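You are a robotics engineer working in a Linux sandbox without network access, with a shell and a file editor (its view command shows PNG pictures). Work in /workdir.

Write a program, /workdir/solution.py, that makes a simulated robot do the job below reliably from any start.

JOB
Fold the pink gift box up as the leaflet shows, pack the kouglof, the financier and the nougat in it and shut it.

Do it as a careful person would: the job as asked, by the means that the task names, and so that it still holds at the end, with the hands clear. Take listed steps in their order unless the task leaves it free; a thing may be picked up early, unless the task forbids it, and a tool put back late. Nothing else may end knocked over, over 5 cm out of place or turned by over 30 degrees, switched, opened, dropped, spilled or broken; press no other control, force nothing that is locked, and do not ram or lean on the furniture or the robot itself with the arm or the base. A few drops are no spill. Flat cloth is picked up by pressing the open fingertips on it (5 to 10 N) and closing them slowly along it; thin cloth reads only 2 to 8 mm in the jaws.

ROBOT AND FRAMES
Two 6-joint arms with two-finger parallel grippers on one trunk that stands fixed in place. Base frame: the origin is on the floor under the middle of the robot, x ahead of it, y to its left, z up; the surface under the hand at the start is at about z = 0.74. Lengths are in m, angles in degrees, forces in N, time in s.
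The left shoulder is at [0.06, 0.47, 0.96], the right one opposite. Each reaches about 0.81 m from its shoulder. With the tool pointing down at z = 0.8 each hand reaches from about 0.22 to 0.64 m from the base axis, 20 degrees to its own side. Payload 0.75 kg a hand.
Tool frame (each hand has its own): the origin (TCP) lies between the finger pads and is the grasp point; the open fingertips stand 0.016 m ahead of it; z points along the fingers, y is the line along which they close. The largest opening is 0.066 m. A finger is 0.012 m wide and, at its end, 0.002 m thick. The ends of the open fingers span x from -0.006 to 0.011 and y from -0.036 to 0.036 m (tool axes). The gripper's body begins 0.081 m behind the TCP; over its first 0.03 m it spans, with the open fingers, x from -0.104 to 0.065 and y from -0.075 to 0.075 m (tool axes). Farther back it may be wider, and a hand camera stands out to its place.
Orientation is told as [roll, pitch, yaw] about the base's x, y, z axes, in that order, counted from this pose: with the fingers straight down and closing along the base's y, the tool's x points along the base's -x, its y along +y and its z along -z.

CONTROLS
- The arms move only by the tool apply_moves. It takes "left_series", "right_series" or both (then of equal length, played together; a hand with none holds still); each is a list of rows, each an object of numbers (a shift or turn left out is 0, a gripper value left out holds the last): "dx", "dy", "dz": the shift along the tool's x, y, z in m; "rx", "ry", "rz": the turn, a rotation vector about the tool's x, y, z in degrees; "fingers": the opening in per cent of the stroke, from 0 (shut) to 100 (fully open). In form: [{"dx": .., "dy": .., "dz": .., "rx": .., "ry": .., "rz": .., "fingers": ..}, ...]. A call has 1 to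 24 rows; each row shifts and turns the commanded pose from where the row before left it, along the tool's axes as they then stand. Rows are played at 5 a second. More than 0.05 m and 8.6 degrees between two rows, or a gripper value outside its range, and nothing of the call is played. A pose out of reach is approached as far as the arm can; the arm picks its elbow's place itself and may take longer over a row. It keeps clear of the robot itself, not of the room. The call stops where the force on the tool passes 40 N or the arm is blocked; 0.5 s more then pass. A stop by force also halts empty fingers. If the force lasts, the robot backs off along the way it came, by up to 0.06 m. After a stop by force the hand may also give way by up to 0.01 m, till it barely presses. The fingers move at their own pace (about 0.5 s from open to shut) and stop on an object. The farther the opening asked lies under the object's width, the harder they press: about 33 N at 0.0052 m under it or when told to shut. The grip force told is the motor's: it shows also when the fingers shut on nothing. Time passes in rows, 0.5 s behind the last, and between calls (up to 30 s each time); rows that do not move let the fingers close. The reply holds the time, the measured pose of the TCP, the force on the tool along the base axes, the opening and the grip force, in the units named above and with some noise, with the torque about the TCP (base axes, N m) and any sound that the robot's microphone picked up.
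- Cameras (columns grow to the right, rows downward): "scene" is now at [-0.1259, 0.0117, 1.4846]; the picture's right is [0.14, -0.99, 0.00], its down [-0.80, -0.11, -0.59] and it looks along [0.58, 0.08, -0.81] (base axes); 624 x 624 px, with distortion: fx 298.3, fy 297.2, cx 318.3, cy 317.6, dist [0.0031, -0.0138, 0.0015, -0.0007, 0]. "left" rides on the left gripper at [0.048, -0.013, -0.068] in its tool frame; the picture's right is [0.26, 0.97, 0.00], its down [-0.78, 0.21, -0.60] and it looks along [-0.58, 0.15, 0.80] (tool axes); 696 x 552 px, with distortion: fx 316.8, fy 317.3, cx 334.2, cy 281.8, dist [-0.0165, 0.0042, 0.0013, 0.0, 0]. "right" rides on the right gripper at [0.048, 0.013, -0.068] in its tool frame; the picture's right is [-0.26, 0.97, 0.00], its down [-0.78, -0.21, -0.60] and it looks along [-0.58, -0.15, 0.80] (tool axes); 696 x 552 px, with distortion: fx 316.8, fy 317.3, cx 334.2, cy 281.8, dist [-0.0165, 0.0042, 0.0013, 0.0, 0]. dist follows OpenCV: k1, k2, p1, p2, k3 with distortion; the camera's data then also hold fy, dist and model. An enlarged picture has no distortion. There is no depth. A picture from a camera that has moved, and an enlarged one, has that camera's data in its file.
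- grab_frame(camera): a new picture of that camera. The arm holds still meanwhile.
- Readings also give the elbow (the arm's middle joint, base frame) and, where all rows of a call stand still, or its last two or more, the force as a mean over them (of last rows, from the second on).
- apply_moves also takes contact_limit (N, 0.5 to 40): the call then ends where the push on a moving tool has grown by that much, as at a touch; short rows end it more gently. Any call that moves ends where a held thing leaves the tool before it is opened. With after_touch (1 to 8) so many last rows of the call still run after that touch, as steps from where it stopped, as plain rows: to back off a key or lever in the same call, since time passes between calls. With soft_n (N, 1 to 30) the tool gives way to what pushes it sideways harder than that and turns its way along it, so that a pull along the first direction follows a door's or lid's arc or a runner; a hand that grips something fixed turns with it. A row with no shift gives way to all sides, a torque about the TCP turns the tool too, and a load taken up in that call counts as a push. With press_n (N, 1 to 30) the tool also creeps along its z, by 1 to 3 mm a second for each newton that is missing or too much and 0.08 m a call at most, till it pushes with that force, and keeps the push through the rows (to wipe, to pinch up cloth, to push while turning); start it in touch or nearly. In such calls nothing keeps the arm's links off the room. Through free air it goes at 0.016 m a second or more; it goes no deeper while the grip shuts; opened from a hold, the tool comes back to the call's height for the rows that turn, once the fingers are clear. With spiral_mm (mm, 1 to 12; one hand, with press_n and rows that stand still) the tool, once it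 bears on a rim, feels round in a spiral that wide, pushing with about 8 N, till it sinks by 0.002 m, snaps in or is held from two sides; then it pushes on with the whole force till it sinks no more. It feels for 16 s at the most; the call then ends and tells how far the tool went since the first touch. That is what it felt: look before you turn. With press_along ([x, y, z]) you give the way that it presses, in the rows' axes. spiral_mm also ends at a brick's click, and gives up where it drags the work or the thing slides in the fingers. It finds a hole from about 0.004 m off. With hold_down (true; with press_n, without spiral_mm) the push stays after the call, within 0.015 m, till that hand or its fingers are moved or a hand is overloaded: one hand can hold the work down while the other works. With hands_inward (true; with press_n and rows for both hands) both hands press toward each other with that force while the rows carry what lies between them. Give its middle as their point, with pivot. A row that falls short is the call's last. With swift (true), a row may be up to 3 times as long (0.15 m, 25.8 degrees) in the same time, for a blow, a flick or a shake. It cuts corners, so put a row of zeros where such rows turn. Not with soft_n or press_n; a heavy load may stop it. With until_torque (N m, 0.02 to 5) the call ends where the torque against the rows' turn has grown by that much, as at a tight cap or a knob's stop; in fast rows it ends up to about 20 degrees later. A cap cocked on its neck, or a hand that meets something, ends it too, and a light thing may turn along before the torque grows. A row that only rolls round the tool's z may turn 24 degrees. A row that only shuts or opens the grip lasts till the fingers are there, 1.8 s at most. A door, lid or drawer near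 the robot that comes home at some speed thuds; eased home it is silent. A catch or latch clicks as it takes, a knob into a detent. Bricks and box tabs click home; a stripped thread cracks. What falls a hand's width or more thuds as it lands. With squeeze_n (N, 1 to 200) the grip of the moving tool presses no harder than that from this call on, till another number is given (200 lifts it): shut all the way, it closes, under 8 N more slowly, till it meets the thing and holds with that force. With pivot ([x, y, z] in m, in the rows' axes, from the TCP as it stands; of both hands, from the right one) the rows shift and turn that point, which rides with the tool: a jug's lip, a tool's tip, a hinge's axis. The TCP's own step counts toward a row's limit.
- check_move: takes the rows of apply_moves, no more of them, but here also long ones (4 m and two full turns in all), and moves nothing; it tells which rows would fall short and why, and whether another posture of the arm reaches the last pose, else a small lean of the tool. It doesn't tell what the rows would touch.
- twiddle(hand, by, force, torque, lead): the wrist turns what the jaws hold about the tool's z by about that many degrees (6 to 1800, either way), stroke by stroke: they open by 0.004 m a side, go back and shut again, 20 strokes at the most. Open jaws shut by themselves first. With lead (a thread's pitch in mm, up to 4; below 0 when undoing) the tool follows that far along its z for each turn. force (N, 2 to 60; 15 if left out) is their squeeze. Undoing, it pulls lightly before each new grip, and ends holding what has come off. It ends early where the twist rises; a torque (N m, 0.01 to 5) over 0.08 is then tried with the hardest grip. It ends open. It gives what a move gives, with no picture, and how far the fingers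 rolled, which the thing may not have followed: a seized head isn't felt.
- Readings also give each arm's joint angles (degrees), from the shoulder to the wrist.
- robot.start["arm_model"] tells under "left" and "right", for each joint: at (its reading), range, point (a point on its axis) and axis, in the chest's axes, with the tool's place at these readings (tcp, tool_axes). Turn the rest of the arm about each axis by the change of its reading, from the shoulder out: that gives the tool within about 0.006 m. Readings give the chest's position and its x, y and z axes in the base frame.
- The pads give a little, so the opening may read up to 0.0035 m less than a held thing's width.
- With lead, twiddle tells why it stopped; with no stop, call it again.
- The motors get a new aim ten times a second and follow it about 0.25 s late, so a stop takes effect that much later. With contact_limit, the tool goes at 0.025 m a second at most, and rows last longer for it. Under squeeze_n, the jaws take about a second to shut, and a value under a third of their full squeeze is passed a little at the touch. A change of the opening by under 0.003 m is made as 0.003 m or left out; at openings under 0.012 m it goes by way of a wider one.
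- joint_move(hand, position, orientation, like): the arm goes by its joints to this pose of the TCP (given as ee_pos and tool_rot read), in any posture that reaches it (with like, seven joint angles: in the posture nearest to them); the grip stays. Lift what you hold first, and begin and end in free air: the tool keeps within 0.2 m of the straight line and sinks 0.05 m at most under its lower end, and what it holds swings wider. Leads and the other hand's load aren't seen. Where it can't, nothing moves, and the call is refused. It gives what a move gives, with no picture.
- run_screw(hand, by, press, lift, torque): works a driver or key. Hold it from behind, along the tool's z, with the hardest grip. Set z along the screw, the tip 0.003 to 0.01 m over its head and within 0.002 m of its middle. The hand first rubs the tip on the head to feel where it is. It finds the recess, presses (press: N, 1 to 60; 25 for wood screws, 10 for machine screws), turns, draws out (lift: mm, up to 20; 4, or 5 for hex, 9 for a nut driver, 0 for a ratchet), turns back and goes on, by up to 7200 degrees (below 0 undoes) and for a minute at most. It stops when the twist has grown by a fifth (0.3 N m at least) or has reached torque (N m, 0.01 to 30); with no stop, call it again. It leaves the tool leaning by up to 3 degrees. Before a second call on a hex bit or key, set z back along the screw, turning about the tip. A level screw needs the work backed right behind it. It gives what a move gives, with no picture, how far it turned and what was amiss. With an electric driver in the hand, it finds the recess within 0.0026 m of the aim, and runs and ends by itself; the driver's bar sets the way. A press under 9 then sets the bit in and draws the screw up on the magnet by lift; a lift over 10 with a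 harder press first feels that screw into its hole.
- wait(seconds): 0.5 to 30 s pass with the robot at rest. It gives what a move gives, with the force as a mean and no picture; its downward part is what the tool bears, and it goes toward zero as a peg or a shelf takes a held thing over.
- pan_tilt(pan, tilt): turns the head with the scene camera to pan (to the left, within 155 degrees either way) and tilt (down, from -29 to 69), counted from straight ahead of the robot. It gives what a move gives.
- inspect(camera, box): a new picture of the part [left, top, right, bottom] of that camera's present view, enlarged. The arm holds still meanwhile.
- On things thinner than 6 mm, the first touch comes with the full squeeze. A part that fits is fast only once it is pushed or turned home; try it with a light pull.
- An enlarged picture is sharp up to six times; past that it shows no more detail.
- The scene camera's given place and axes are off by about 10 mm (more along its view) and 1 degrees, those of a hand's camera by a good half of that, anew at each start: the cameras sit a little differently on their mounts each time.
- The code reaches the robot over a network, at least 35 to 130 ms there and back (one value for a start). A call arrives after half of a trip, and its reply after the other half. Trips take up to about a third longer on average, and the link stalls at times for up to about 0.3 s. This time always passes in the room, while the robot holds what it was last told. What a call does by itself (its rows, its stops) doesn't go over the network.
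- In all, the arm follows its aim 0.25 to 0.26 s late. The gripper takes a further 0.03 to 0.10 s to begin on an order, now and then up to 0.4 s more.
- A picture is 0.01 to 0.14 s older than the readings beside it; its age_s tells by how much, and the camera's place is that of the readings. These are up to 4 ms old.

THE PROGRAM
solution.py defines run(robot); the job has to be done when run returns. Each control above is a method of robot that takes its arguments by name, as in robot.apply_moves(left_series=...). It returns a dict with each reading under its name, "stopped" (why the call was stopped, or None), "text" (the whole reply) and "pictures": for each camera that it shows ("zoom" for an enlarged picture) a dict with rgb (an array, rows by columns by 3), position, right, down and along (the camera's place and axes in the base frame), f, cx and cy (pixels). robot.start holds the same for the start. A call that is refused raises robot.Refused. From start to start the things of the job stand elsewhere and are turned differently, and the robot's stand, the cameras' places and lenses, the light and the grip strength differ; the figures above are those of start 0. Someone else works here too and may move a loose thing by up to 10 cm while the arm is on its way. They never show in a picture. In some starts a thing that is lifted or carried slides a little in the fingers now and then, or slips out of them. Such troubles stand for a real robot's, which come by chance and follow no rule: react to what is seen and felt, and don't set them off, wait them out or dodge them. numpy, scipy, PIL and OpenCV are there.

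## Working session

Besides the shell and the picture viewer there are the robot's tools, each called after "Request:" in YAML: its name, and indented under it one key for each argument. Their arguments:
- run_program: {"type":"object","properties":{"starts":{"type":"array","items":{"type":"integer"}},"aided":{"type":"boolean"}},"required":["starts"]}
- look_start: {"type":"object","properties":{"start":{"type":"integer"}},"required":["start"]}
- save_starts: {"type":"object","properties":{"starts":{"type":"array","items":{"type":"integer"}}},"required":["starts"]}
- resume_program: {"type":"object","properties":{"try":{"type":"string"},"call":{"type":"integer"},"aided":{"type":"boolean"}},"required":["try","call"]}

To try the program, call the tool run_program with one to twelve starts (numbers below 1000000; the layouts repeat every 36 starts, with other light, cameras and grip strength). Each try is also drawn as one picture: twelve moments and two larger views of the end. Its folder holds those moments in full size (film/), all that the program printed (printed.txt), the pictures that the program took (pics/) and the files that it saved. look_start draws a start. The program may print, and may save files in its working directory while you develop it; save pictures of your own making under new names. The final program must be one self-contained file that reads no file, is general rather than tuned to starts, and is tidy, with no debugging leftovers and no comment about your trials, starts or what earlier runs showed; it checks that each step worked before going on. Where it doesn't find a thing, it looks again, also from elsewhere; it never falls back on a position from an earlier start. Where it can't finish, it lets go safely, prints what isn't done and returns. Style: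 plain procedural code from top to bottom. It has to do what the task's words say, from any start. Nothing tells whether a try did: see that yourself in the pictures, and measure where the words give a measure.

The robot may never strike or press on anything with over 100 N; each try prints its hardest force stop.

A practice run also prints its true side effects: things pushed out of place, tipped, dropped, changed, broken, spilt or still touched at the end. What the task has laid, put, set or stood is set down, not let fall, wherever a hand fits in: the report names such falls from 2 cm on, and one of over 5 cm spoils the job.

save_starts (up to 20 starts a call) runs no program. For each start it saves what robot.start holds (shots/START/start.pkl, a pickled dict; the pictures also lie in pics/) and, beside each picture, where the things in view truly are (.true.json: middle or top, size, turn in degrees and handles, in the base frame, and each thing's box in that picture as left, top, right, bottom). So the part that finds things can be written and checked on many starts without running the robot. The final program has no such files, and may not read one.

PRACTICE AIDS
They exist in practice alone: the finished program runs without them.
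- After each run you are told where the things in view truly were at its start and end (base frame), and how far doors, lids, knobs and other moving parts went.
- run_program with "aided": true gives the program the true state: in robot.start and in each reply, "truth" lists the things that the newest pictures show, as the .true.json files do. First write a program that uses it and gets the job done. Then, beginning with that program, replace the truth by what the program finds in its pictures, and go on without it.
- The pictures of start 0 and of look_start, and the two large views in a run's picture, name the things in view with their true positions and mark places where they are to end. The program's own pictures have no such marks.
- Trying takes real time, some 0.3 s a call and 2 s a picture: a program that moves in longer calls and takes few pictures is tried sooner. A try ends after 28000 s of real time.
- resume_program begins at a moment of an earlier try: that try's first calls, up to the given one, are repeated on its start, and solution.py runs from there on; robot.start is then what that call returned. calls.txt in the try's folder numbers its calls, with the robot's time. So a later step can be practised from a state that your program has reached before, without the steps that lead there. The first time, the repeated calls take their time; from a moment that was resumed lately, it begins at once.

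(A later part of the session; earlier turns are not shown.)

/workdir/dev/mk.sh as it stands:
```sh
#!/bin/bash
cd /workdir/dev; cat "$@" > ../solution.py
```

```bash
cd /workdir/src; ls -la; wc -l *.py; cat mk.sh; cat a_base.py
```

```text
total 160
drwxr-xr-x 2 agent agent  4096 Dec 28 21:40 .
drwxr-xr-x 9 agent agent  4096 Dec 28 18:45 ..
-rw-r--r-- 1 agent agent 10970 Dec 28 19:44 a_base.py
-rw-r--r-- 1 agent agent 12628 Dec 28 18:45 b_see.py
-rw-r--r-- 1 agent agent  5128 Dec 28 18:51 c_cal.py
-rw-r--r-- 1 agent agent  2488 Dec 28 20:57 chk.py
-rw-r--r-- 1 agent agent  4755 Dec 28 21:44 d_ops.py
-rw-r--r-- 1 agent agent  4310 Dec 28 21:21 dbg.py
-rw-r--r-- 1 agent agent  2270 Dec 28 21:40 dry.py
-rw-r--r-- 1 agent agent  7023 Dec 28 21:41 e_fold.py
-rw-r--r-- 1 agent agent  1261 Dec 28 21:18 lay.py
-rwxr-xr-x 1 agent agent   378 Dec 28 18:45 mk.sh
-rw-r--r-- 1 agent agent   774 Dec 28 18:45 o1.py
-rw-r--r-- 1 agent agent  1439 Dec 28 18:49 o2.py
-rw-r--r-- 1 agent agent   776 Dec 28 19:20 o3.py
-rw-r--r-- 1 agent agent   631 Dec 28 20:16 o4.py
-rw-r--r-- 1 agent agent   634 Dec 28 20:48 o5.py
-rw-r--r-- 1 agent agent   301 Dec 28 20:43 o6.py
-rw-r--r-- 1 agent agent   179 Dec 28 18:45 off.py
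-rw-r--r-- 1 agent agent  1071 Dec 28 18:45 t1.py
-rw-r--r-- 1 agent agent  1867 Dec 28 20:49 t10.py
-rw-r--r-- 1 agent agent  1410 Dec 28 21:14 t11.py
-rw-r--r-- 1 agent agent  1197 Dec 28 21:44 t12.py
-rw-r--r-- 1 agent agent  2620 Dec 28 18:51 t2.py
-rw-r--r-- 1 agent agent  1392 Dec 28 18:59 t3.py
-rw-r--r-- 1 agent agent  2877 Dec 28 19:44 t4.py
-rw-r--r-- 1 agent agent  2052 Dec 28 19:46 t5.py
-rw-r--r-- 1 agent agent  1684 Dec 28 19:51 t6.py
-rw-r--r-- 1 agent agent  1735 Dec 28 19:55 t7.py
-rw-r--r-- 1 agent agent   953 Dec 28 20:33 t8.py
-rw-r--r-- 1 agent agent  1785 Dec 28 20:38 t9.py
  279 a_base.py
  261 b_see.py
  111 c_cal.py
   36 chk.py
  116 d_ops.py
   65 dbg.py
   37 dry.py
  150 e_fold.py
   22 lay.py
   13 o1.py
   27 o2.py
   12 o3.py
    9 o4.py
    9 o5.py
    6 o6.py
    4 off.py
   17 t1.py
   34 t10.py
   20 t11.py
   17 t12.py
   39 t2.py
   25 t3.py
   45 t4.py
   35 t5.py
   27 t6.py
   29 t7.py
   17 t8.py
   29 t9.py
 1491 total
#!/bin/bash
# mk.sh [-r RUNDIR MARK] files...
cd /workdir/src
R="RESUME = None"
if [ "$1" = "-r" ]; then d=$(ls -d /workdir/runs/$2* | head -1); R="RESUME = '$(cat $d/mark_$3.txt)'"; grep "MARK $3 " $d/printed.txt; shift 3; fi
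{ cat [a-c]_*.py; cat $(ls [d-y]_*.py 2>/dev/null) /dev/null; cat dbg.py; echo "$R"; cat "$@"; } > ../solution.py
python3 -m py_compile ../solution.py
"""Fold the pink gift box, pack the three cakes in it and shut it.

Lengths are in mm, angles in degrees, forces in N.  A pose is a pair: the point
midway between the fingertips, and the tool's axes as the columns of a matrix.
The box frame has u to the right along the box, v toward the lid and z up.
"""
import itertools
import math
from types import SimpleNamespace

import cv2
import numpy as np
from scipy.optimize import least_squares
from scipy.spatial.transform import Rotation

X, Y, Z = np.eye(3)
HANDS = {"left": 1, "right": -1}
TABLE = 740.0
CARD = 3.0

state = SimpleNamespace()


class Trouble(Exception):
    """A step did not go as planned."""


# ---------------------------------------------------------------- geometry

def vec(*values):
    return np.array(values, float)


def unit(v):
    return np.asarray(v, float) / np.linalg.norm(v)


def sin(angle):
    return math.sin(math.radians(angle))


def cos(angle):
    return math.cos(math.radians(angle))


def wrap(angle, period=360):
    return (angle + period / 2) % period - period / 2


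def turn(axis, angle):
    """Rotation about a unit axis."""
    return cv2.Rodrigues(np.asarray(axis, float) * math.radians(angle))[0]


def rotation_vector(matrix):
    return Rotation.from_matrix(matrix).as_rotvec(degrees=True)


def tool_axes(shaft, closing):
    """Tool axes for a hand that stands along `shaft` from its tips and closes along `closing`."""
    z = -unit(shaft)
    y = unit(closing - z * (closing @ z))
    return np.column_stack([np.cross(y, z), y, z])


def direction(azimuth, tilt):
    """Unit vector that leans by `tilt` from the vertical toward `azimuth`."""
    return vec(sin(tilt) * cos(azimuth), sin(tilt) * sin(azimuth), cos(tilt))


# ---------------------------------------------------------------- arm model

UPPER_ARM, ELBOW_SET, FOREARM = math.hypot(300, 60), math.degrees(math.atan2(60, 300)), 300.0
WRIST_TO_TIPS = vec(3.5, 0, 215.7)
TCP_TO_TIPS = vec(3.5, 0, 16)
FLANGE = np.array([[0, 0, 1.0], [0, 1, 0], [-1, 0, 0]])
TOOL_DOWN = np.diag([-1.0, 1, -1])
JOINT_LOW = vec(-170, -100, 8, -165, 8, -172)
JOINT_HIGH = vec(170, 68, 172, 165, 123, 172)
STIFFNESS = vec(1500, 5300, 3500, 1000, 1200, 500)  # N mm per degree
FRICTION = vec(0.2, 0.5, 0.4, 0.15, 0.1, 0.3)       # degrees by which a moving joint trails
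OPEN = 66.0


def shoulder(hand):
    return vec(60, 470 * HANDS[hand], 960)


def chain(hand, q):
    """Pose of the tool, and a point on and the direction of each joint's axis."""
    side, base = HANDS[hand], shoulder(hand)
    waist = turn(Z, -side * q[0])
    elbow = base + waist @ turn(Y, q[1] + ELBOW_SET) @ Z * UPPER_ARM
    forearm = waist @ turn(Y, q[1] + q[2] - 90)
    wrist = elbow + forearm[:, 0] * FOREARM
    rolled = forearm @ turn(X, -side * q[3])
    bent = rolled @ turn(Y, q[4])
    axes = bent @ turn(X, -side * q[5]) @ FLANGE
    pivots = np.array([base, base, elbow, wrist, wrist, wrist])
    lines = np.array([-side * Z, waist[:, 1], waist[:, 1], -side * forearm[:, 0], rolled[:, 1], -side * bent[:, 0]])
    return (wrist + axes @ WRIST_TO_TIPS, axes), pivots, lines


def forward(hand, q):
    return chain(hand, q)[0]


def inverse(hand, pose):
    """Joint angles for a pose; NaN where the arm is too short."""
    side = HANDS[hand]
    wrist = pose[0] - pose[1] @ WRIST_TO_TIPS - shoulder(hand)
    cosine = (wrist @ wrist - UPPER_ARM ** 2 - FOREARM ** 2) / (2 * UPPER_ARM * FOREARM)
    if cosine > 1:
        return np.full(6, np.nan)
    azimuth, bend = math.degrees(math.atan2(wrist[1], wrist[0])), math.degrees(math.acos(cosine))
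    lean = math.degrees(math.atan2(math.hypot(*wrist[:2]), wrist[2])
                        - math.atan2(FOREARM * sin(bend), UPPER_ARM + FOREARM * cosine))
    m = (turn(Z, azimuth) @ turn(Y, lean + bend - 90)).T @ pose[1] @ FLANGE.T
    roll, pitch, spin = np.degrees([math.atan2(m[1, 0], -m[2, 0]), math.acos(np.clip(m[0, 0], -1, 1)),
                                    math.atan2(m[0, 1], m[0, 2])])
    return vec(-side * azimuth, lean - ELBOW_SET, bend + ELBOW_SET, -side * roll, pitch, -side * spin)


def reachable(hand, pose, margin=0.0):
    q = inverse(hand, pose) - state.arms[hand].offset
    return bool(np.all((q > JOINT_LOW + margin) & (q < JOINT_HIGH - margin)))


# ---------------------------------------------------------------- motion

def call(name, **arguments):
    reply = getattr(state.robot, name)(**arguments)
    if "left_ee_pos" in reply:
        state.reading = reply
    return reply


def read_pose(hand):
    axes = Rotation.from_euler("xyz", state.reading[hand + "_tool_rot"], degrees=True).as_matrix() @ TOOL_DOWN
    return 1000 * np.array(state.reading[hand + "_ee_pos"]) + axes @ TCP_TO_TIPS, axes


def read_joints(hand):
    return inverse(hand, read_pose(hand))


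def actual(hand):
    """Where the tool really is: the readings corrected by the calibration."""
    return forward(hand, read_joints(hand) + state.arms[hand].offset)


def force(hand):
    return np.array(state.reading[hand + "_ft_force"])


def gap(hand):
    return 1000 * state.reading[hand + "_finger_gap"]


def new_arm(hand):
    """offset: true minus read joint angles; sag: read minus commanded; way: each joint's last direction."""
    return SimpleNamespace(offset=np.zeros(6), sag=np.zeros(6), way=np.zeros(6), command=read_pose(hand),
                           aim=read_pose(hand), joints=read_joints(hand), push=np.zeros(3), opening=OPEN)


def key(point, axes, opening=None, push=(0, 0, 0)):
    """A waypoint: a pose, the opening there, and the force that the tips are to exert there."""
    return SimpleNamespace(pose=(np.asarray(point, float), axes), opening=opening, push=np.asarray(push, float))


def between(a, b, share):
    twist = rotation_vector(a[1].T @ b[1])
    return a[0] + (b[0] - a[0]) * share, a[1] @ turn(twist, share)


def distance(a, b, step, angle):
    """The number of rows that it takes from pose a to pose b."""
    return max(np.linalg.norm(b[0] - a[0]) / step, np.linalg.norm(rotation_vector(a[1].T @ b[1])) / angle)


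def interpolate(hand, keys, step, angle):
    arm = state.arms[hand]
    last, rows = key(*arm.aim, arm.opening, arm.push), []
    for k in keys:
        opening = last.opening if k.opening is None else k.opening
        count = max(1, math.ceil(max(distance(last.pose, k.pose, step, angle), abs(opening - last.opening) / 25,
                                     np.linalg.norm(k.push - last.push) / 5) - 1e-6))
        for share in np.arange(1, count + 1) / count:
            rows.append(key(*between(last.pose, k.pose, share), last.opening + (opening - last.opening) * share,
                            last.push + (k.push - last.push) * share))
        last = rows[-1]
    return rows


def compensate(hand, row):
    """The pose to command so that the soft, sticky joints come to this row and exert its force."""
    arm = state.arms[hand]
    if not reachable(hand, row.pose):
        raise Trouble("the %s arm does not reach %s" % (hand, np.round(row.pose[0])))
    q = inverse(hand, row.pose)
    _, pivots, lines = chain(hand, q)
    give = np.cross(lines, row.pose[0] - pivots) @ row.push / STIFFNESS
    change = q - arm.joints + give - getattr(arm, "give", 0)
    arm.way = np.clip(arm.way + change / 0.06, -1, 1)
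    arm.joints, arm.give, arm.aim, arm.push, arm.opening = q, give, row.pose, row.push, row.opening
    return forward(hand, q - arm.offset - arm.sag + arm.way * FRICTION + give)


def series(hand, poses, openings):
    arm, rows = state.arms[hand], []
    for (point, axes), opening in zip(poses, openings):
        start, frame = arm.command
        shift = frame.T @ (point - start - (axes - frame) @ TCP_TO_TIPS) / 1000
        values = [*shift, *rotation_vector(frame.T @ axes), np.clip(100 * opening / OPEN, 0, 100)]
        rows.append(dict(zip(("dx", "dy", "dz", "rx", "ry", "rz", "fingers"), map(float, values))))
        arm.command = point, axes
    return rows


def resume_from_here(hand):
    arm = state.arms[hand]
    arm.command, arm.aim, arm.push, arm.give = read_pose(hand), actual(hand), np.zeros(3), 0
    arm.joints, arm.way = inverse(hand, arm.aim), np.zeros(6)


def play(paths, **options):
    """Play rows, given for one hand or both, in calls of at most 24."""
    count = max(map(len, paths.values()))
    poses, openings = {hand: [] for hand in paths}, {hand: [] for hand in paths}
    plan = {hand: [rows[min(i, len(rows) - 1)] for i in range(count)] for hand, rows in paths.items()}
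    for hand, rows in plan.items():
        for row in rows:
            if not reachable(hand, row.pose):
                raise Trouble("the %s arm does not reach %s" % (hand, np.round(row.pose[0])))
    last = {hand: state.arms[hand].command for hand in paths}
    for i in range(count):
        goal = {hand: compensate(hand, plan[hand][i]) for hand in paths}
        parts = max(1, math.ceil(max(distance(last[hand], goal[hand], 46, 8.2) for hand in paths)))
        for hand, part in itertools.product(paths, range(1, parts + 1)):
            poses[hand].append(between(last[hand], goal[hand], part / parts))
            openings[hand].append(plan[hand][i].opening)
        last = goal
    for first in range(0, max(map(len, poses.values())), 24):
        rows = {hand + "_series": series(hand, poses[hand][first:first + 24], openings[hand][first:first + 24])
                for hand in paths}
        stopped = call("apply_moves", **rows, **options)["stopped"]
        if stopped:
            for hand in paths:
                resume_from_here(hand)
            raise Trouble("a move was stopped: " + stopped)


def move(hand, *keys, step=30.0, angle=7.0, **options):
    """Go through waypoints on straight lines, by at most `step` and `angle` a row."""
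    play({hand: interpolate(hand, keys, step, angle)}, **options)


def swing(hand, goal):
    """Rows that go to a waypoint by the joints, which is safe from the wrist's limits."""
    arm = state.arms[hand]
    if not reachable(hand, goal.pose):
        raise Trouble("the %s arm does not reach %s" % (hand, np.round(goal.pose[0])))
    start, end = inverse(hand, arm.aim), inverse(hand, goal.pose)
    probes = [forward(hand, start + (end - start) * share) for share in np.linspace(0, 1, 9)]
    count = max(1, math.ceil(8 * max(distance(a, b, 36, 7.2) for a, b in zip(probes, probes[1:]))))
    opening = arm.opening if goal.opening is None else goal.opening
    return [key(*forward(hand, start + (end - start) * share), opening) for share in np.arange(1, count + 1) / count]


def settle(hand, tolerance=1.2):
    """In free air: learn how the joints sag here, and make up for it."""
    arm = state.arms[hand]
    for _ in range(3):
        if np.linalg.norm(actual(hand)[0] - arm.aim[0]) < tolerance:
            return
        reached = read_joints(hand) + arm.offset
        arm.sag = arm.sag + reached - arm.joints
        arm.joints = reached
        play({hand: [key(*arm.aim, arm.opening)] * 2})
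```

```bash
cd /workdir/src; cat d_ops.py e_fold.py
```

```text
# ---------------------------------------------------------------- touching the box

TIP_HALF_WIDTH = 6.25


def stance(azimuth, tilt, camera):
    """Tool axes in the box frame: the shaft leans by `tilt` toward `azimuth`, and the camera is on the side of `camera`."""
    shaft = along(*direction(azimuth, tilt))
    return tool_axes(shaft, np.cross(-shaft, along(*camera)))


def backed(goal, length=0, height=0):
    """The waypoint drawn back along the tool and lifted."""
    return key(goal.pose[0] - goal.pose[1][:, 2] * length + Z * height, goal.pose[1], goal.opening)


def here(hand):
    arm = state.arms[hand]
    return key(*arm.aim, arm.opening)


def arrive(hand, goal, length=0, height=90):
    play({hand: swing(hand, backed(goal, length, height))})
    move(hand, goal, step=20)
    settle(hand)


def press(hand, point, axes, newtons, length=30, height=50):
    """Set the shut fingertips on a point and lean on it."""
    arrive(hand, key(point + Z * (8 + TIP_HALF_WIDTH * abs(axes[2, 0])), axes, 0), length, height)
    state.arms[hand].idle = force(hand)[2]
    lean(hand, newtons, 8)


def lean(hand, newtons, drop=0):
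    """Make the fingertips press down with this force."""
    arm = state.arms[hand]
    for _ in range(6):
        move(hand, key(arm.aim[0] - Z * drop, arm.aim[1], None, Z * (2 - newtons)), step=4)
        missing = newtons - (force(hand)[2] - arm.idle)
        if -0.3 * newtons < missing < 0.2 * newtons:
            return
        drop = 3 if missing > 0.8 * newtons else missing / 9
    if missing > 0.5 * newtons:
        raise Trouble("the %s hand finds no hold" % hand)


def insist(hand, limit=12):
    """Push harder until the hand, held back by the card, has come to its waypoint."""
    arm = state.arms[hand]
    (point, axes), push, extra = arm.aim, arm.push, 0
    for _ in range(3):
        short = (point - actual(hand)[0]) @ unit(push)
        if short < 1 or extra == limit:
            return
        extra = min(limit, extra + 1.2 * short)
        move(hand, key(point + extra * unit(push), axes, None, push), step=4)


def let_go(hand, length=30, height=60):
    move(hand, backed(here(hand), 0, 16), step=8)
    move(hand, backed(here(hand), length, height))


def drag(hands, *goal):
    """Slide the box to a new place (x, y, yaw) under the fingertips that press on it."""
    arms = {hand: state.arms[hand] for hand in hands}
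    for _ in range(4):
        change = vec(*goal) - [state.box[k] for k in ("x", "y", "yaw")]
        change[2] *= len(arms) > 1
        if np.linalg.norm(change[:2]) < 7 and abs(change[2]) < 2.5:
            return
        paths = {}
        for hand, arm in arms.items():
            grip = (actual(hand)[0] - at(0, 0, 0)) * (1, 1, 0)
            count = math.ceil((np.linalg.norm(change[:2]) + 3 * abs(change[2])) / 10)
            centre, load = at(0, 0, arm.aim[0][2] - TABLE), arm.push * Z
            track = [(centre + share * change * (1, 1, 0) + turn(Z, share * change[2]) @ grip,
                      turn(Z, share * change[2]) @ arm.aim[1]) for share in np.linspace(0, 1, count + 1)]
            paths[hand] = [key(*b, 0, load - 0.48 * load[2] * unit(b[0] - a[0])) for a, b in zip(track, track[1:])]
            paths[hand] += [paths[hand][-1], key(*track[-1], 0, load)]
        play(paths)
        for name, step in zip(("x", "y", "yaw"), change):
            state.box[name] += step
        look()
        for hand in arms: tell(hand)
    raise Trouble("the box does not slide to its place")


def crease_frame(name, offset, camera, side=0):
    """A function that gives waypoints in a plane across the crease between the floor and a wall.

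    It takes a point (outward, up) from the crease, the elevation of the hand's shaft
    over the outward direction, and which tip is there: -1 inner, 1 outer, 0 both.
    The shaft leans out of that plane by `side`, toward the side where the camera is.
    """
    panel = PANELS[name]
    outward, aside = along(*panel.outward), along(*camera)
    origin = at(*(panel.hinge[:2] + np.abs(panel.outward[1::-1]) * offset), CARD / 2)
    sign = np.sign(tool_axes(Z, outward)[:, 0] @ aside)

    def waypoint(place, elevation, opening, tip=0, push=(0, 0), width=None):
        shaft = outward * cos(elevation) + Z * sin(elevation)
        across = outward * sin(elevation) - Z * cos(elevation)
        point = (origin + outward * place[0] + Z * place[1] - across * tip * (width or opening) / 2
                 + shaft * TIP_HALF_WIDTH * abs(sin(side)))
        return key(point, tool_axes(shaft * cos(side) + aside * sin(side), sign * across), opening,
                   outward * push[0] + Z * push[1])

    return waypoint


def polar(radius, angle):
    return radius * vec(cos(angle), sin(angle))


# ---------------------------------------------------------------- folding

def rest(seconds):
    call("wait", seconds=seconds)


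def level(hand, w, reach):
    """Press both open fingertips down, the outer one on the table; return the elevation and depth at which both bear."""
    def outer_share():
        axis = np.cross(w((1, 0), 90, 0).pose[0] - w((0, 0), 90, 0).pose[0], Z)
        return 1000 * np.array(state.reading[hand + "_moment"]) @ axis / (OPEN / 2)

    arrive(hand, w((reach, 8), 86, OPEN, 1))
    idle, depth = outer_share(), 0
    for elevation in np.arange(86, 91, 0.5):
        move(hand, w((reach, -1.5 - depth), elevation, OPEN, 1, (0, -20)), step=3)
        if outer_share() - idle < -0.4 * force(hand)[2]:
            break
        depth += np.clip((24 - force(hand)[2]) / 5, -1.5, 1.5)
    return elevation, depth


def scoop(hand, w, hinge, width, top, squeeze=18):
    """Pinch a flat panel between its edge and the card behind its crease, and tip it up."""
    heel = hinge + width + 5 - OPEN
    span = hinge + width - heel
    elevation, depth = level(hand, w, heel + OPEN)
    move(hand, *[w((heel, 1.5 - depth), elevation, span - 12, -1, (0, -21), span)] * 4, step=2, squeeze_n=squeeze)
    trace=[]; e0=elevation
    for elevation in np.arange(94, 91 + top, 4):
        move(hand, w((heel, 2 - depth), elevation, span - 14, -1, (0, -21), span - 2), angle=3)
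        trace.append('%d:%.0f/%.0f,%.0f'%(elevation,gap(hand),state.reading.get(hand+'_finger_force',0),force(hand)[2]))
        if gap(hand) < span - 12 and not DRY:
            break
        depth += np.clip((24 - force(hand)[2]) / 8, -1, 1)
    else:
        rest(4)
    DRY or print('    scoop e0 %.1f d %.1f'%(e0,depth),*trace[:1],*trace[-2:])
    held = gap(hand)
    move(hand, w((heel, 2), elevation, held, -1), w((heel, 9), elevation, OPEN, -1, width=held), squeeze_n=200)
    move(hand, w((heel, 30), elevation, OPEN, -1), w((heel, 50), 90, OPEN, -1))


def chain_point(*links):
    """The end of a chain of panels, each given by its length and its angle to the one before."""
    return sum(polar(length, angle) for (length, _), angle in zip(links, np.cumsum([a for _, a in links])))


def springback(angle):
    return math.copysign(min(abs(angle), max(14, 4 + 0.4 * abs(angle))), angle)


def tip_up(hand, w, name, hinge, width, top=40):
    """Scoop a flat panel until its edge stays off the table.  `w` makes the crease's frame."""
    for _ in range(5):
        scoop(hand, w(), hinge, width, top)
        state.box[name] = 20
        look()
        if state.box[name] > 12:
            return
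    raise Trouble("the %s panel does not come off the table" % name)


def steps(start, end, size):
    return np.linspace(start, end, math.ceil(abs(end - start) / size) + 1)[1:]


def hold_floor(hand, u, v, newtons=25, tilt=45):
    lean_to = stance(-15, tilt, (0, -1, 0)) if hand == "right" else stance(-90, 18, (-1, 0, 0))
    press(hand, at(u, v, CARD), lean_to, newtons, 90 if hand == "left" else 40, 30)


def overfold_back():
    """Push the back wall over from behind, just under the lid."""
    w = crease_frame("back", 0, (-1, 0, 0))

    def behind(radius, angle, elevation, newtons):
        return w(polar(radius, angle) + polar(3.5, angle - 90), elevation, 45, -1, polar(newtons, angle + 90))

    move("left", w(polar(232, 44), 64, 45, -1), behind(190, 44, 63, 0), behind(175, 65, 58, 1), behind(150, 85, 58, 2),
         behind(100, 92, 58, 3), step=20)
    move("left", behind(47, 95, 58, 5), step=10)
    move("left", *[behind(46, a, 58 + (a - 95) * 0.1, 5 + (a - 95) * 0.14) for a in steps(95, 147, 4)], step=5)
    insist("left")
    rest(11)
    st("left", w, ['back', 'lid', 'right back ear'])
    move("left", behind(50, 120, 60, 3), behind(50, 95, 58, 0), behind(55, 75, 55, 0), step=10)
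    move("left", backed(here("left"), 130))
    state.box.update(back=85, lid=-10)


def fold_front():
    """Hook the front wall's edge with the outer finger and fold the wall over."""
    w, start = crease_frame("front", -45, (-1, 0, 0)), state.box["front"]

    def hooked(angle):
        elevation = np.interp(angle, (90, 145), (78, 66))
        depth = np.interp(angle, (20, 50), (start, 15))
        tip = polar(57.3, angle) - polar(depth, 78) if angle < 78 else polar(57.3 - depth, angle)
        push = polar(np.interp(angle, (5, 30, 140), (9, 8, 10)), max(angle, np.interp(angle, (20, 50), (65, 75))) + 90)
        return w(tip + polar(1.5, angle - 90), elevation, np.interp(angle, (50, 90), (OPEN, 40)), 1, push)

    arrive("left", w((66, 5), 78, OPEN, 1), 0, 70)
    move("left", w((64, 0), 78, OPEN, 1, (0, -1)), w((54, 0), 78, OPEN, 1, (-7, 0)), step=3)
    move("left", *[hooked(a) for a in steps(start, 147, 4)], step=5)
    insist("left")
    rest(11)
    st("left", w, ['front', 'right front ear'])
    move("left", *[hooked(a) for a in steps(147, 90, 8)], w((14, 45), 78, 40, 1))
    move("left", w((14, 90), 78, 40, 1))
    state.box["front"] = 87


def fold_ear(hand, wall):
    """Poke an ear round into the box with the shut fingertips."""
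    name, out, front = hand + " " + wall + " ear", -HANDS[hand], 1 if wall == "front" else -1

    def behind(angle, clear=0, newtons=0, lift=0):
        axes, shift = placements({**state.box, name: angle})[name]
        azimuth = np.interp(angle, (0, 145), (-4, 4) if wall == 'front' else (22, -20))
        point = shift + axes @ vec(out * 139, -front * 83.5, -4 - clear) + Z * lift
        return key(point, stance(azimuth if out > 0 else 180 - azimuth, np.interp(angle, (0, 145), (33, 40)) if wall == 'front' else 44, (0, -1, 0)), 0, axes[:, 2] * newtons)

    start = state.box[name]
    arrive(hand, behind(start, 14), 70, 0)
    move(hand, *[behind(a, 0, np.interp(a, (0, 148), (1, 3.5))) for a in steps(start, 148, 8)], step=6)
    insist(hand, 8)
    rest(9)
    peek(name, keep=False); tell(hand)
    move(hand, *[behind(a) for a in steps(148, 85, 12)], behind(80, 8))
    move(hand, backed(here(hand), 70))
    state.box[name] = 85


def raise_side(hand):
    """Hook the side strip's end with the outer finger and stand the outer wall up."""
    w = crease_frame(hand + " outer", -17, (0, -1, 0))
    edge = chain_point((65, 0), (55.8, state.box[hand + " inner"]))
    arrive(hand, w((edge[0] + 9, 4), 66, OPEN, 1), 0, 70)
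    move(hand, w((edge[0] + 7, 0), 66, OPEN, 1), w((edge[0] - 9, 0), 66, OPEN, 1, (-2, 0)), step=4)
    keys = [w(polar(radius, angle), 66 - angle / 6, np.interp(angle, (35, 80), (OPEN, 45)), 1, polar(3, max(angle, 50) + 90))
            for radius, angle in ((104, 8), (95, 20), (85, 35), (76, 50), (72, 65), (72, 80), (72, 91))]
    for k in keys:
        move(hand, k, step=6); st(hand, w, [hand + p for p in (' outer', ' top', ' inner', ' front ear', ' back ear')] + ['front', 'back'])
    rest(5)
    move(hand, w(polar(72, 70), 53, 45, 1), w(polar(78, 48), 55, 45, 1), step=10)
    move(hand, backed(here(hand), 70))
    state.box.update({hand + " outer": 50, hand + " top": 10, hand + " inner": 15})
```

```bash
cd /workdir/src; cat dbg.py t12.py t11.py t10.py dry.py
```

```text
# ---- development aids
import pickle, base64, zlib, time
np.set_printoptions(linewidth=200, suppress=True, precision=1)
DRY = False
D = SimpleNamespace(n=0, log=[], views=[], truth={}, last=[], t0=time.time())
_call = call
def call(name, **arguments):
    r = _call(name, **arguments); D.n += 1
    if r.get('pictures'):
        D.last = r.get('truth', [])
        for t in D.last: D.truth[t['name'].replace('pink gift box ', '')] = t
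    if name == 'apply_moves':
        D.log.append((D.n, [k[:-7] for k in arguments if k.endswith('_series')], {h: (a.command, a.aim, a.push, a.way.copy(), a.sag.copy(), a.offset.copy(), a.opening) for h, a in state.arms.items()},
                      {k: v for k, v in r.items() if k not in ('pictures', 'truth', 'text')}))
        if r.get('sound') or r.get('sounds'): print('   SOUND call', D.n, r.get('sound') or r.get('sounds'))
        elif any(w in r['text'] for w in ('click', 'thud', 'crack', 'heard')): print('   SOUND call', D.n, [l for l in r['text'].split('\n') if any(w in l for w in ('click', 'thud', 'crack', 'heard'))])
    return r
_as_view = as_view
def as_view(picture, camera):
    v = _as_view(picture, camera)
    D.views.append((D.n, camera, picture, {k: x for k, x in state.reading.items() if k not in ('pictures', 'truth', 'text')}, dict(getattr(state, 'box', {})), D.last, dict(state.mounts), {h: a.offset for h, a in state.arms.items()}))
    return v
def dump():
    pickle.dump((D.log, D.views), open('log.pkl', 'wb'))
def mark(name):
    s = {k: v for k, v in vars(state).items() if k not in ('robot', 'reading', 'shots')}
    if 'overview' in s: s['overview'] = SimpleNamespace(**{**vars(s['overview']), 'rgb': np.zeros((624, 1, 1), 'u1')})
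    open('mark_%s.txt' % name, 'w').write(base64.b64encode(zlib.compress(pickle.dumps((D.n, s)))).decode())
    print('MARK', name, 'call', D.n, 'clock', state.reading.get('clock'), 'real %.0f' % (time.time() - D.t0))
def restore(robot):
    D.n, s = pickle.loads(zlib.decompress(base64.b64decode(RESUME)))
    vars(state).update(s); state.robot = robot; state.shots = []; state.reading = robot.start
    if 'left_ee_pos' not in robot.start: call('wait', seconds=0.5)
NAMES = {'front wall': 'front', 'back wall': 'back', 'tuck flap': 'flap'}
for _s in ('left', 'right'): NAMES.update({_s + ' outer wall': _s + ' outer', _s + ' wall top': _s + ' top', _s + ' inner wall': _s + ' inner', _s + ' lid wing': _s + ' wing'})
def truth_box(last=None, box=None):
    b = dict(box if box is not None else state.box); last = D.last if last is None else last
    for t in last:
        n = t['name'].replace('pink gift box ', '')
        if n == 'pink gift box': b['x'], b['y'], b['yaw'], b['tilt'] = t['centre'][0] * 1000, t['centre'][1] * 1000, t['yaw'], t['tilt']
        if 'now' in t and NAMES.get(n, n) in PANELS: b[NAMES.get(n, n)] = t['now']
    return b
def short(b):
    return '(%.0f %.0f %.1f%s) ' % (b['x'], b['y'], b['yaw'], ' tilt %s' % b['tilt'] if b.get('tilt') else '') + ', '.join('%s %.0f' % (''.join(w[0] for w in h.split()) if ' ' in h else h, b[h]) for h in HINGES if abs(b[h]) > 1.4)
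def peek(tag, points=None, keep=True):
    v = close_up(np.vstack(corners(state.box)) if points is None else points, 40)
    b = truth_box(); print('#%d' % D.n, tag, short(b))
    if keep: state.box = b
    return v
def tell(hand, tag=''):
    a = state.arms[hand]; B = turn(Z, state.box['yaw']); p, R = actual(hand)
    print('   ', tag, hand[0], 'tip', B.T @ (p - at(0, 0, 0)), 'err', B.T @ (p - a.aim[0]), 'F', B.T @ force(hand), 'gap %.1f %.1fN' % (gap(hand), state.reading[hand + '_finger_force']))
def st(hand,w,panels,tag=''):
    o=w((0,0),90,0).pose[0]; out=w((1,0),90,0).pose[0]-o
    p,R=actual(hand); t=p+R[:,1]*np.sign(R[:,1]@out)*gap(hand)/2
    close_up([o],40); b=truth_box()
    print(' %s tip %.1f %.1f F %.1f %.1f g %.1f/%.0fN a %s (%.0f %.0f %.0f)'%(tag,(t-o)@out,t[2]-TABLE,force(hand)@out,force(hand)[2],gap(hand),state.reading[hand+'_finger_force'],[b[p] for p in panels],b['x'],b['y'],b['yaw']))

def look(tag='', **spreads):
    v = close_up(np.vstack(corners(state.box)), 60)
    t = truth_box(box={**state.box, 'x': state.box['x'] - 8, 'y': state.box['y'] - 2})
    print('#%d' % D.n, tag, short(t)); t.pop('tilt', 0)
    state.box = {**t, 'x': t['x'] + 8, 'y': t['y'] + 2}
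def run(robot):
    try:
        restore(robot); hand='left'
        move(hand,key(at(-100,130,260),here(hand).pose[1],0)); play({hand:swing(hand,key(at(-100,20,260),stance(-90,5,(-1,0,0)),0))})
        hold_floor('left',-85,0,22); lean('right',22); peek('pressed',keep=False)
        drag(HANDS,395,250,-108); let_go('left',60,40); let_go('right',80,60); play({'right':swing('right',park_key('right'))}); look('s2'); mark('s2')
        tip_up('left',lambda:crease_frame('right outer',-28,(0,-1,0),16),'right inner',65,55.8)
        move('left',key(at(170,-60,110),here('left').pose[1]),key(at(-170,-60,110),here('left').pose[1]))
        tip_up('left',lambda:crease_frame('left outer',-28,(0,-1,0),16),'left inner',65,55.8); mark('strips')
        tip_up('left',lambda:crease_frame('front',-95,(-1,0,0),16),'front',0,57.3,36); mark('fs')
        hold_floor('right',135,0,25,36); fold_front(); look(); mark('front')
        let_go('right',80,20); hold_floor('left',-80,5); look(); mark('hl')
        for wall in('front','back'): fold_ear('right',wall); look()
        mark('ears')
        raise_side('right'); look(); mark('raised')
    except Trouble as e: print('TROUBLE',e)
    finally: dump()
P3=['back','lid','flap','right wing']
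def lid_key(w,back,lid,opening,tip=0,across=0,down=0,out=0):
    p=chain_point((57.8,back),(97+out,lid))+polar(1.5*tip,back+lid-90)
    return w(p,back+lid,opening,tip,polar(across,back+lid+90)-polar(down,back+lid))
def run(robot):
    try:
        restore(robot); hand='left'
        w=crease_frame('back',0,(-1,0,0),0)
        move(hand,*[lid_key(w,b,l,0,0,f) for b,l,f in((60,14,3),(80,12,4),(100,10,5))],step=12,angle=5); rest(4); st(hand,w,P3,'first')
        move(hand,lid_key(w,75,5,0,0,1),lid_key(w,50,4,0),step=20); move(hand,lid_key(w,50,4,50),backed(w(polar(228,52),62,50))); st(hand,w,P3,'free'); mark('b')
        def behind(r,a,el,f): return w(polar(r,a)+polar(3.5,a-90),el,45,-1,polar(f,a+90))
        move(hand,w(polar(232,46),64,45,-1),behind(190,46,63,0)); st(hand,w,P3,'under')
        move(hand,behind(175,65,58,1),behind(150,85,58,2),behind(100,92,58,3),step=20); st(hand,w,P3,'upright')
        move(hand,behind(50,95,58,5),step=10); st(hand,w,P3,'knee')
        for a in (110,125,135,143):
            move(hand,behind(50,a,58+(a-95)*0.55,5+(a-95)*0.12),step=4); st(hand,w,P3,a)
        rest(8); st(hand,w,P3,'held')
        move(hand,behind(50,120,65,3),behind(50,95,58,0),behind(55,75,55,0),step=10); move(hand,backed(here(hand),130)); st(hand,w,P3,'off'); peek('end'); mark('back')
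    except Trouble as e: print('TROUBLE',e)
    finally: dump()
P3=['back','lid','flap']
def lid_key(w,back,lid,opening,tip=0,share=1,out=0):
    f=7.5*(springback(back)-0.93*springback(lid))/57.8*share
    p=chain_point((57.8,back),(83+out,lid))+polar(1.5*tip,back+lid-90)
    return w(p,back+lid,opening,tip,polar(f,back+90))
def run(robot):
    try:
        restore(robot); look(); hand='left'
        for k in range(3):
            w=crease_frame('back',-20,(-1,0,0))
            scoop(hand,w,157.5,51.8,40); look()
            if state.box['flap']>12: break
        mark('s')
        f0=20 if DRY else state.box['flap']
        if f0<10: return
        w=crease_frame('back',0,(-1,0,0))
        e=chain_point((157.5,0),(51.8,f0))
        move(hand,w((e[0]+10,45),78,OPEN,1),w((e[0]+10,4),78,OPEN,1)); settle(hand)
        move(hand,w((e[0]+8,0),78,OPEN,1),w((e[0]-4,0),78,OPEN,1,(-2,0)),step=4)
        def hooked(s):
            el=78-25*s
            return w(chain_point((57.8,28*s),(99.7,20*s),(51.8,f0+6*s))-polar(e[1]+8*s,el),el,OPEN,1,(-2,0.5))
        for lo in(0,.5):
            move(hand,*[hooked(lo+s/20) for s in range(1,11)]); st(hand,w,P3,lo+.5)
        move(hand,lid_key(w,28,20,OPEN,1,0,30),lid_key(w,28,20,OPEN,1,0),step=8); st(hand,w,P3,'deep'); photograph(hand)
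        move(hand,lid_key(w,28,20,3,1,0),*[lid_key(w,28,20,0,0,0)]*3); st(hand,w,P3,'shut'); mark('g')
        way=[(28,20),(60,15),(90,0),(110,-20),(125,-38),(136,-50)]
        for a,b in zip(way,way[1:]):
            move(hand,lid_key(w,(a[0]+b[0])/2,(a[1]+b[1])/2,0),lid_key(w,*b,0),step=8,angle=3); st(hand,w,P3,b)
        rest(8); st(hand,w,P3,'held')
        move(hand,lid_key(w,120,-45,0,0,.5),lid_key(w,100,-35,0,0,.2),lid_key(w,80,-26,0,0,0),step=10); st(hand,w,P3,'back')
        move(hand,lid_key(w,80,-26,OPEN,0,0),lid_key(w,80,-26,OPEN,0,0,85)); look(); mark('back')
    except Trouble as e: print('TROUBLE',e)
    finally: dump()
# dry run of ../solution.py: kinematics only.  usage: dry.py [python statements run after restore]
import sys,os,traceback
os.chdir('/tmp'); G={'__name__':'sol'}
chk=open('/workdir/src/chk.py').read()
exec(open('/workdir/solution.py').read(),G); exec(chk[chk.index('def block'):],G); globals().update(G)
LEAF=float(os.environ.get('LEAF',700)); seen={}
class R: start={'left_ee_pos':0,'clock':0}
def where():
    f=[x for x in traceback.extract_stack() if x.filename=='<string>']
    return ' '.join('%s:%d'%(x.name,x.lineno) for x in f[:3] if x.name not in('move','play'))
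def fplay(paths,**o):
    n=max(map(len,paths.values())); w=where()
    for i in range(n):
        for h,rows in paths.items():
            r=rows[min(i,len(rows)-1)]; a=state.arms[h]; a.aim,a.push,a.opening=r.pose,r.push,r.opening
            q=inverse(h,r.pose); m=np.minimum(q-JOINT_LOW,JOINT_HIGH-q); m[4]+=3
            def note(k,v,x=''):
                if (w,h[0],k) not in seen or v<seen[w,h[0],k][0]: seen[w,h[0],k]=(v,x)
            if not m.min()>4: note('joint',np.nan_to_num(m.min(),nan=-999),(q.round(),r.pose[0].round()))
            if (i%3==0 or i==n-1) and 'drag' not in w:
                other=G['here']([x for x in HANDS if x!=h][0])
                for s in G['check'](h,r,state.box,[p for p in PANELS if not os.environ.get('BOX')],other,8,LEAF).split('] ')[1].split(', '):
                    if s: note(s.rsplit(' ',1)[0],float(s.rsplit(' ',1)[1]))
nop=lambda *a,**k:None
def flean(h,n,drop=0): G['move'](h,key(state.arms[h].aim[0]-Z*drop,state.arms[h].aim[1],None,Z*(2-n)))
G.update(play=fplay,actual=lambda h:state.arms[h].aim,force=lambda h:-state.arms[h].push,gap=lambda h:state.arms[h].opening,lean=flean,
         call=lambda *a,**k:{'text':'','stopped':None},**{k:nop for k in('look','mark','tell','dump','peek','st','settle','insist','close_up','photograph')})
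_lv=G['level']; G['level']=lambda h,w,r:(G['arrive'](h,w((r,0),86,OPEN,1)),(87,0))[1]
_r=G['reachable']; _sw=G['swing']
def restore(robot):
    G_restore(robot); exec(' '.join(sys.argv[1:]),G)
G_restore=G['restore']; G['restore']=restore; G['DRY']=True
G['run'](R)
last=None
for (w,h,k),(v,x) in seen.items():
    print(('\n'+w+' '+h+':' if (w,h)!=last else ''),k,'%.0f'%v,*x,end=';'); last=w,h
print()
```

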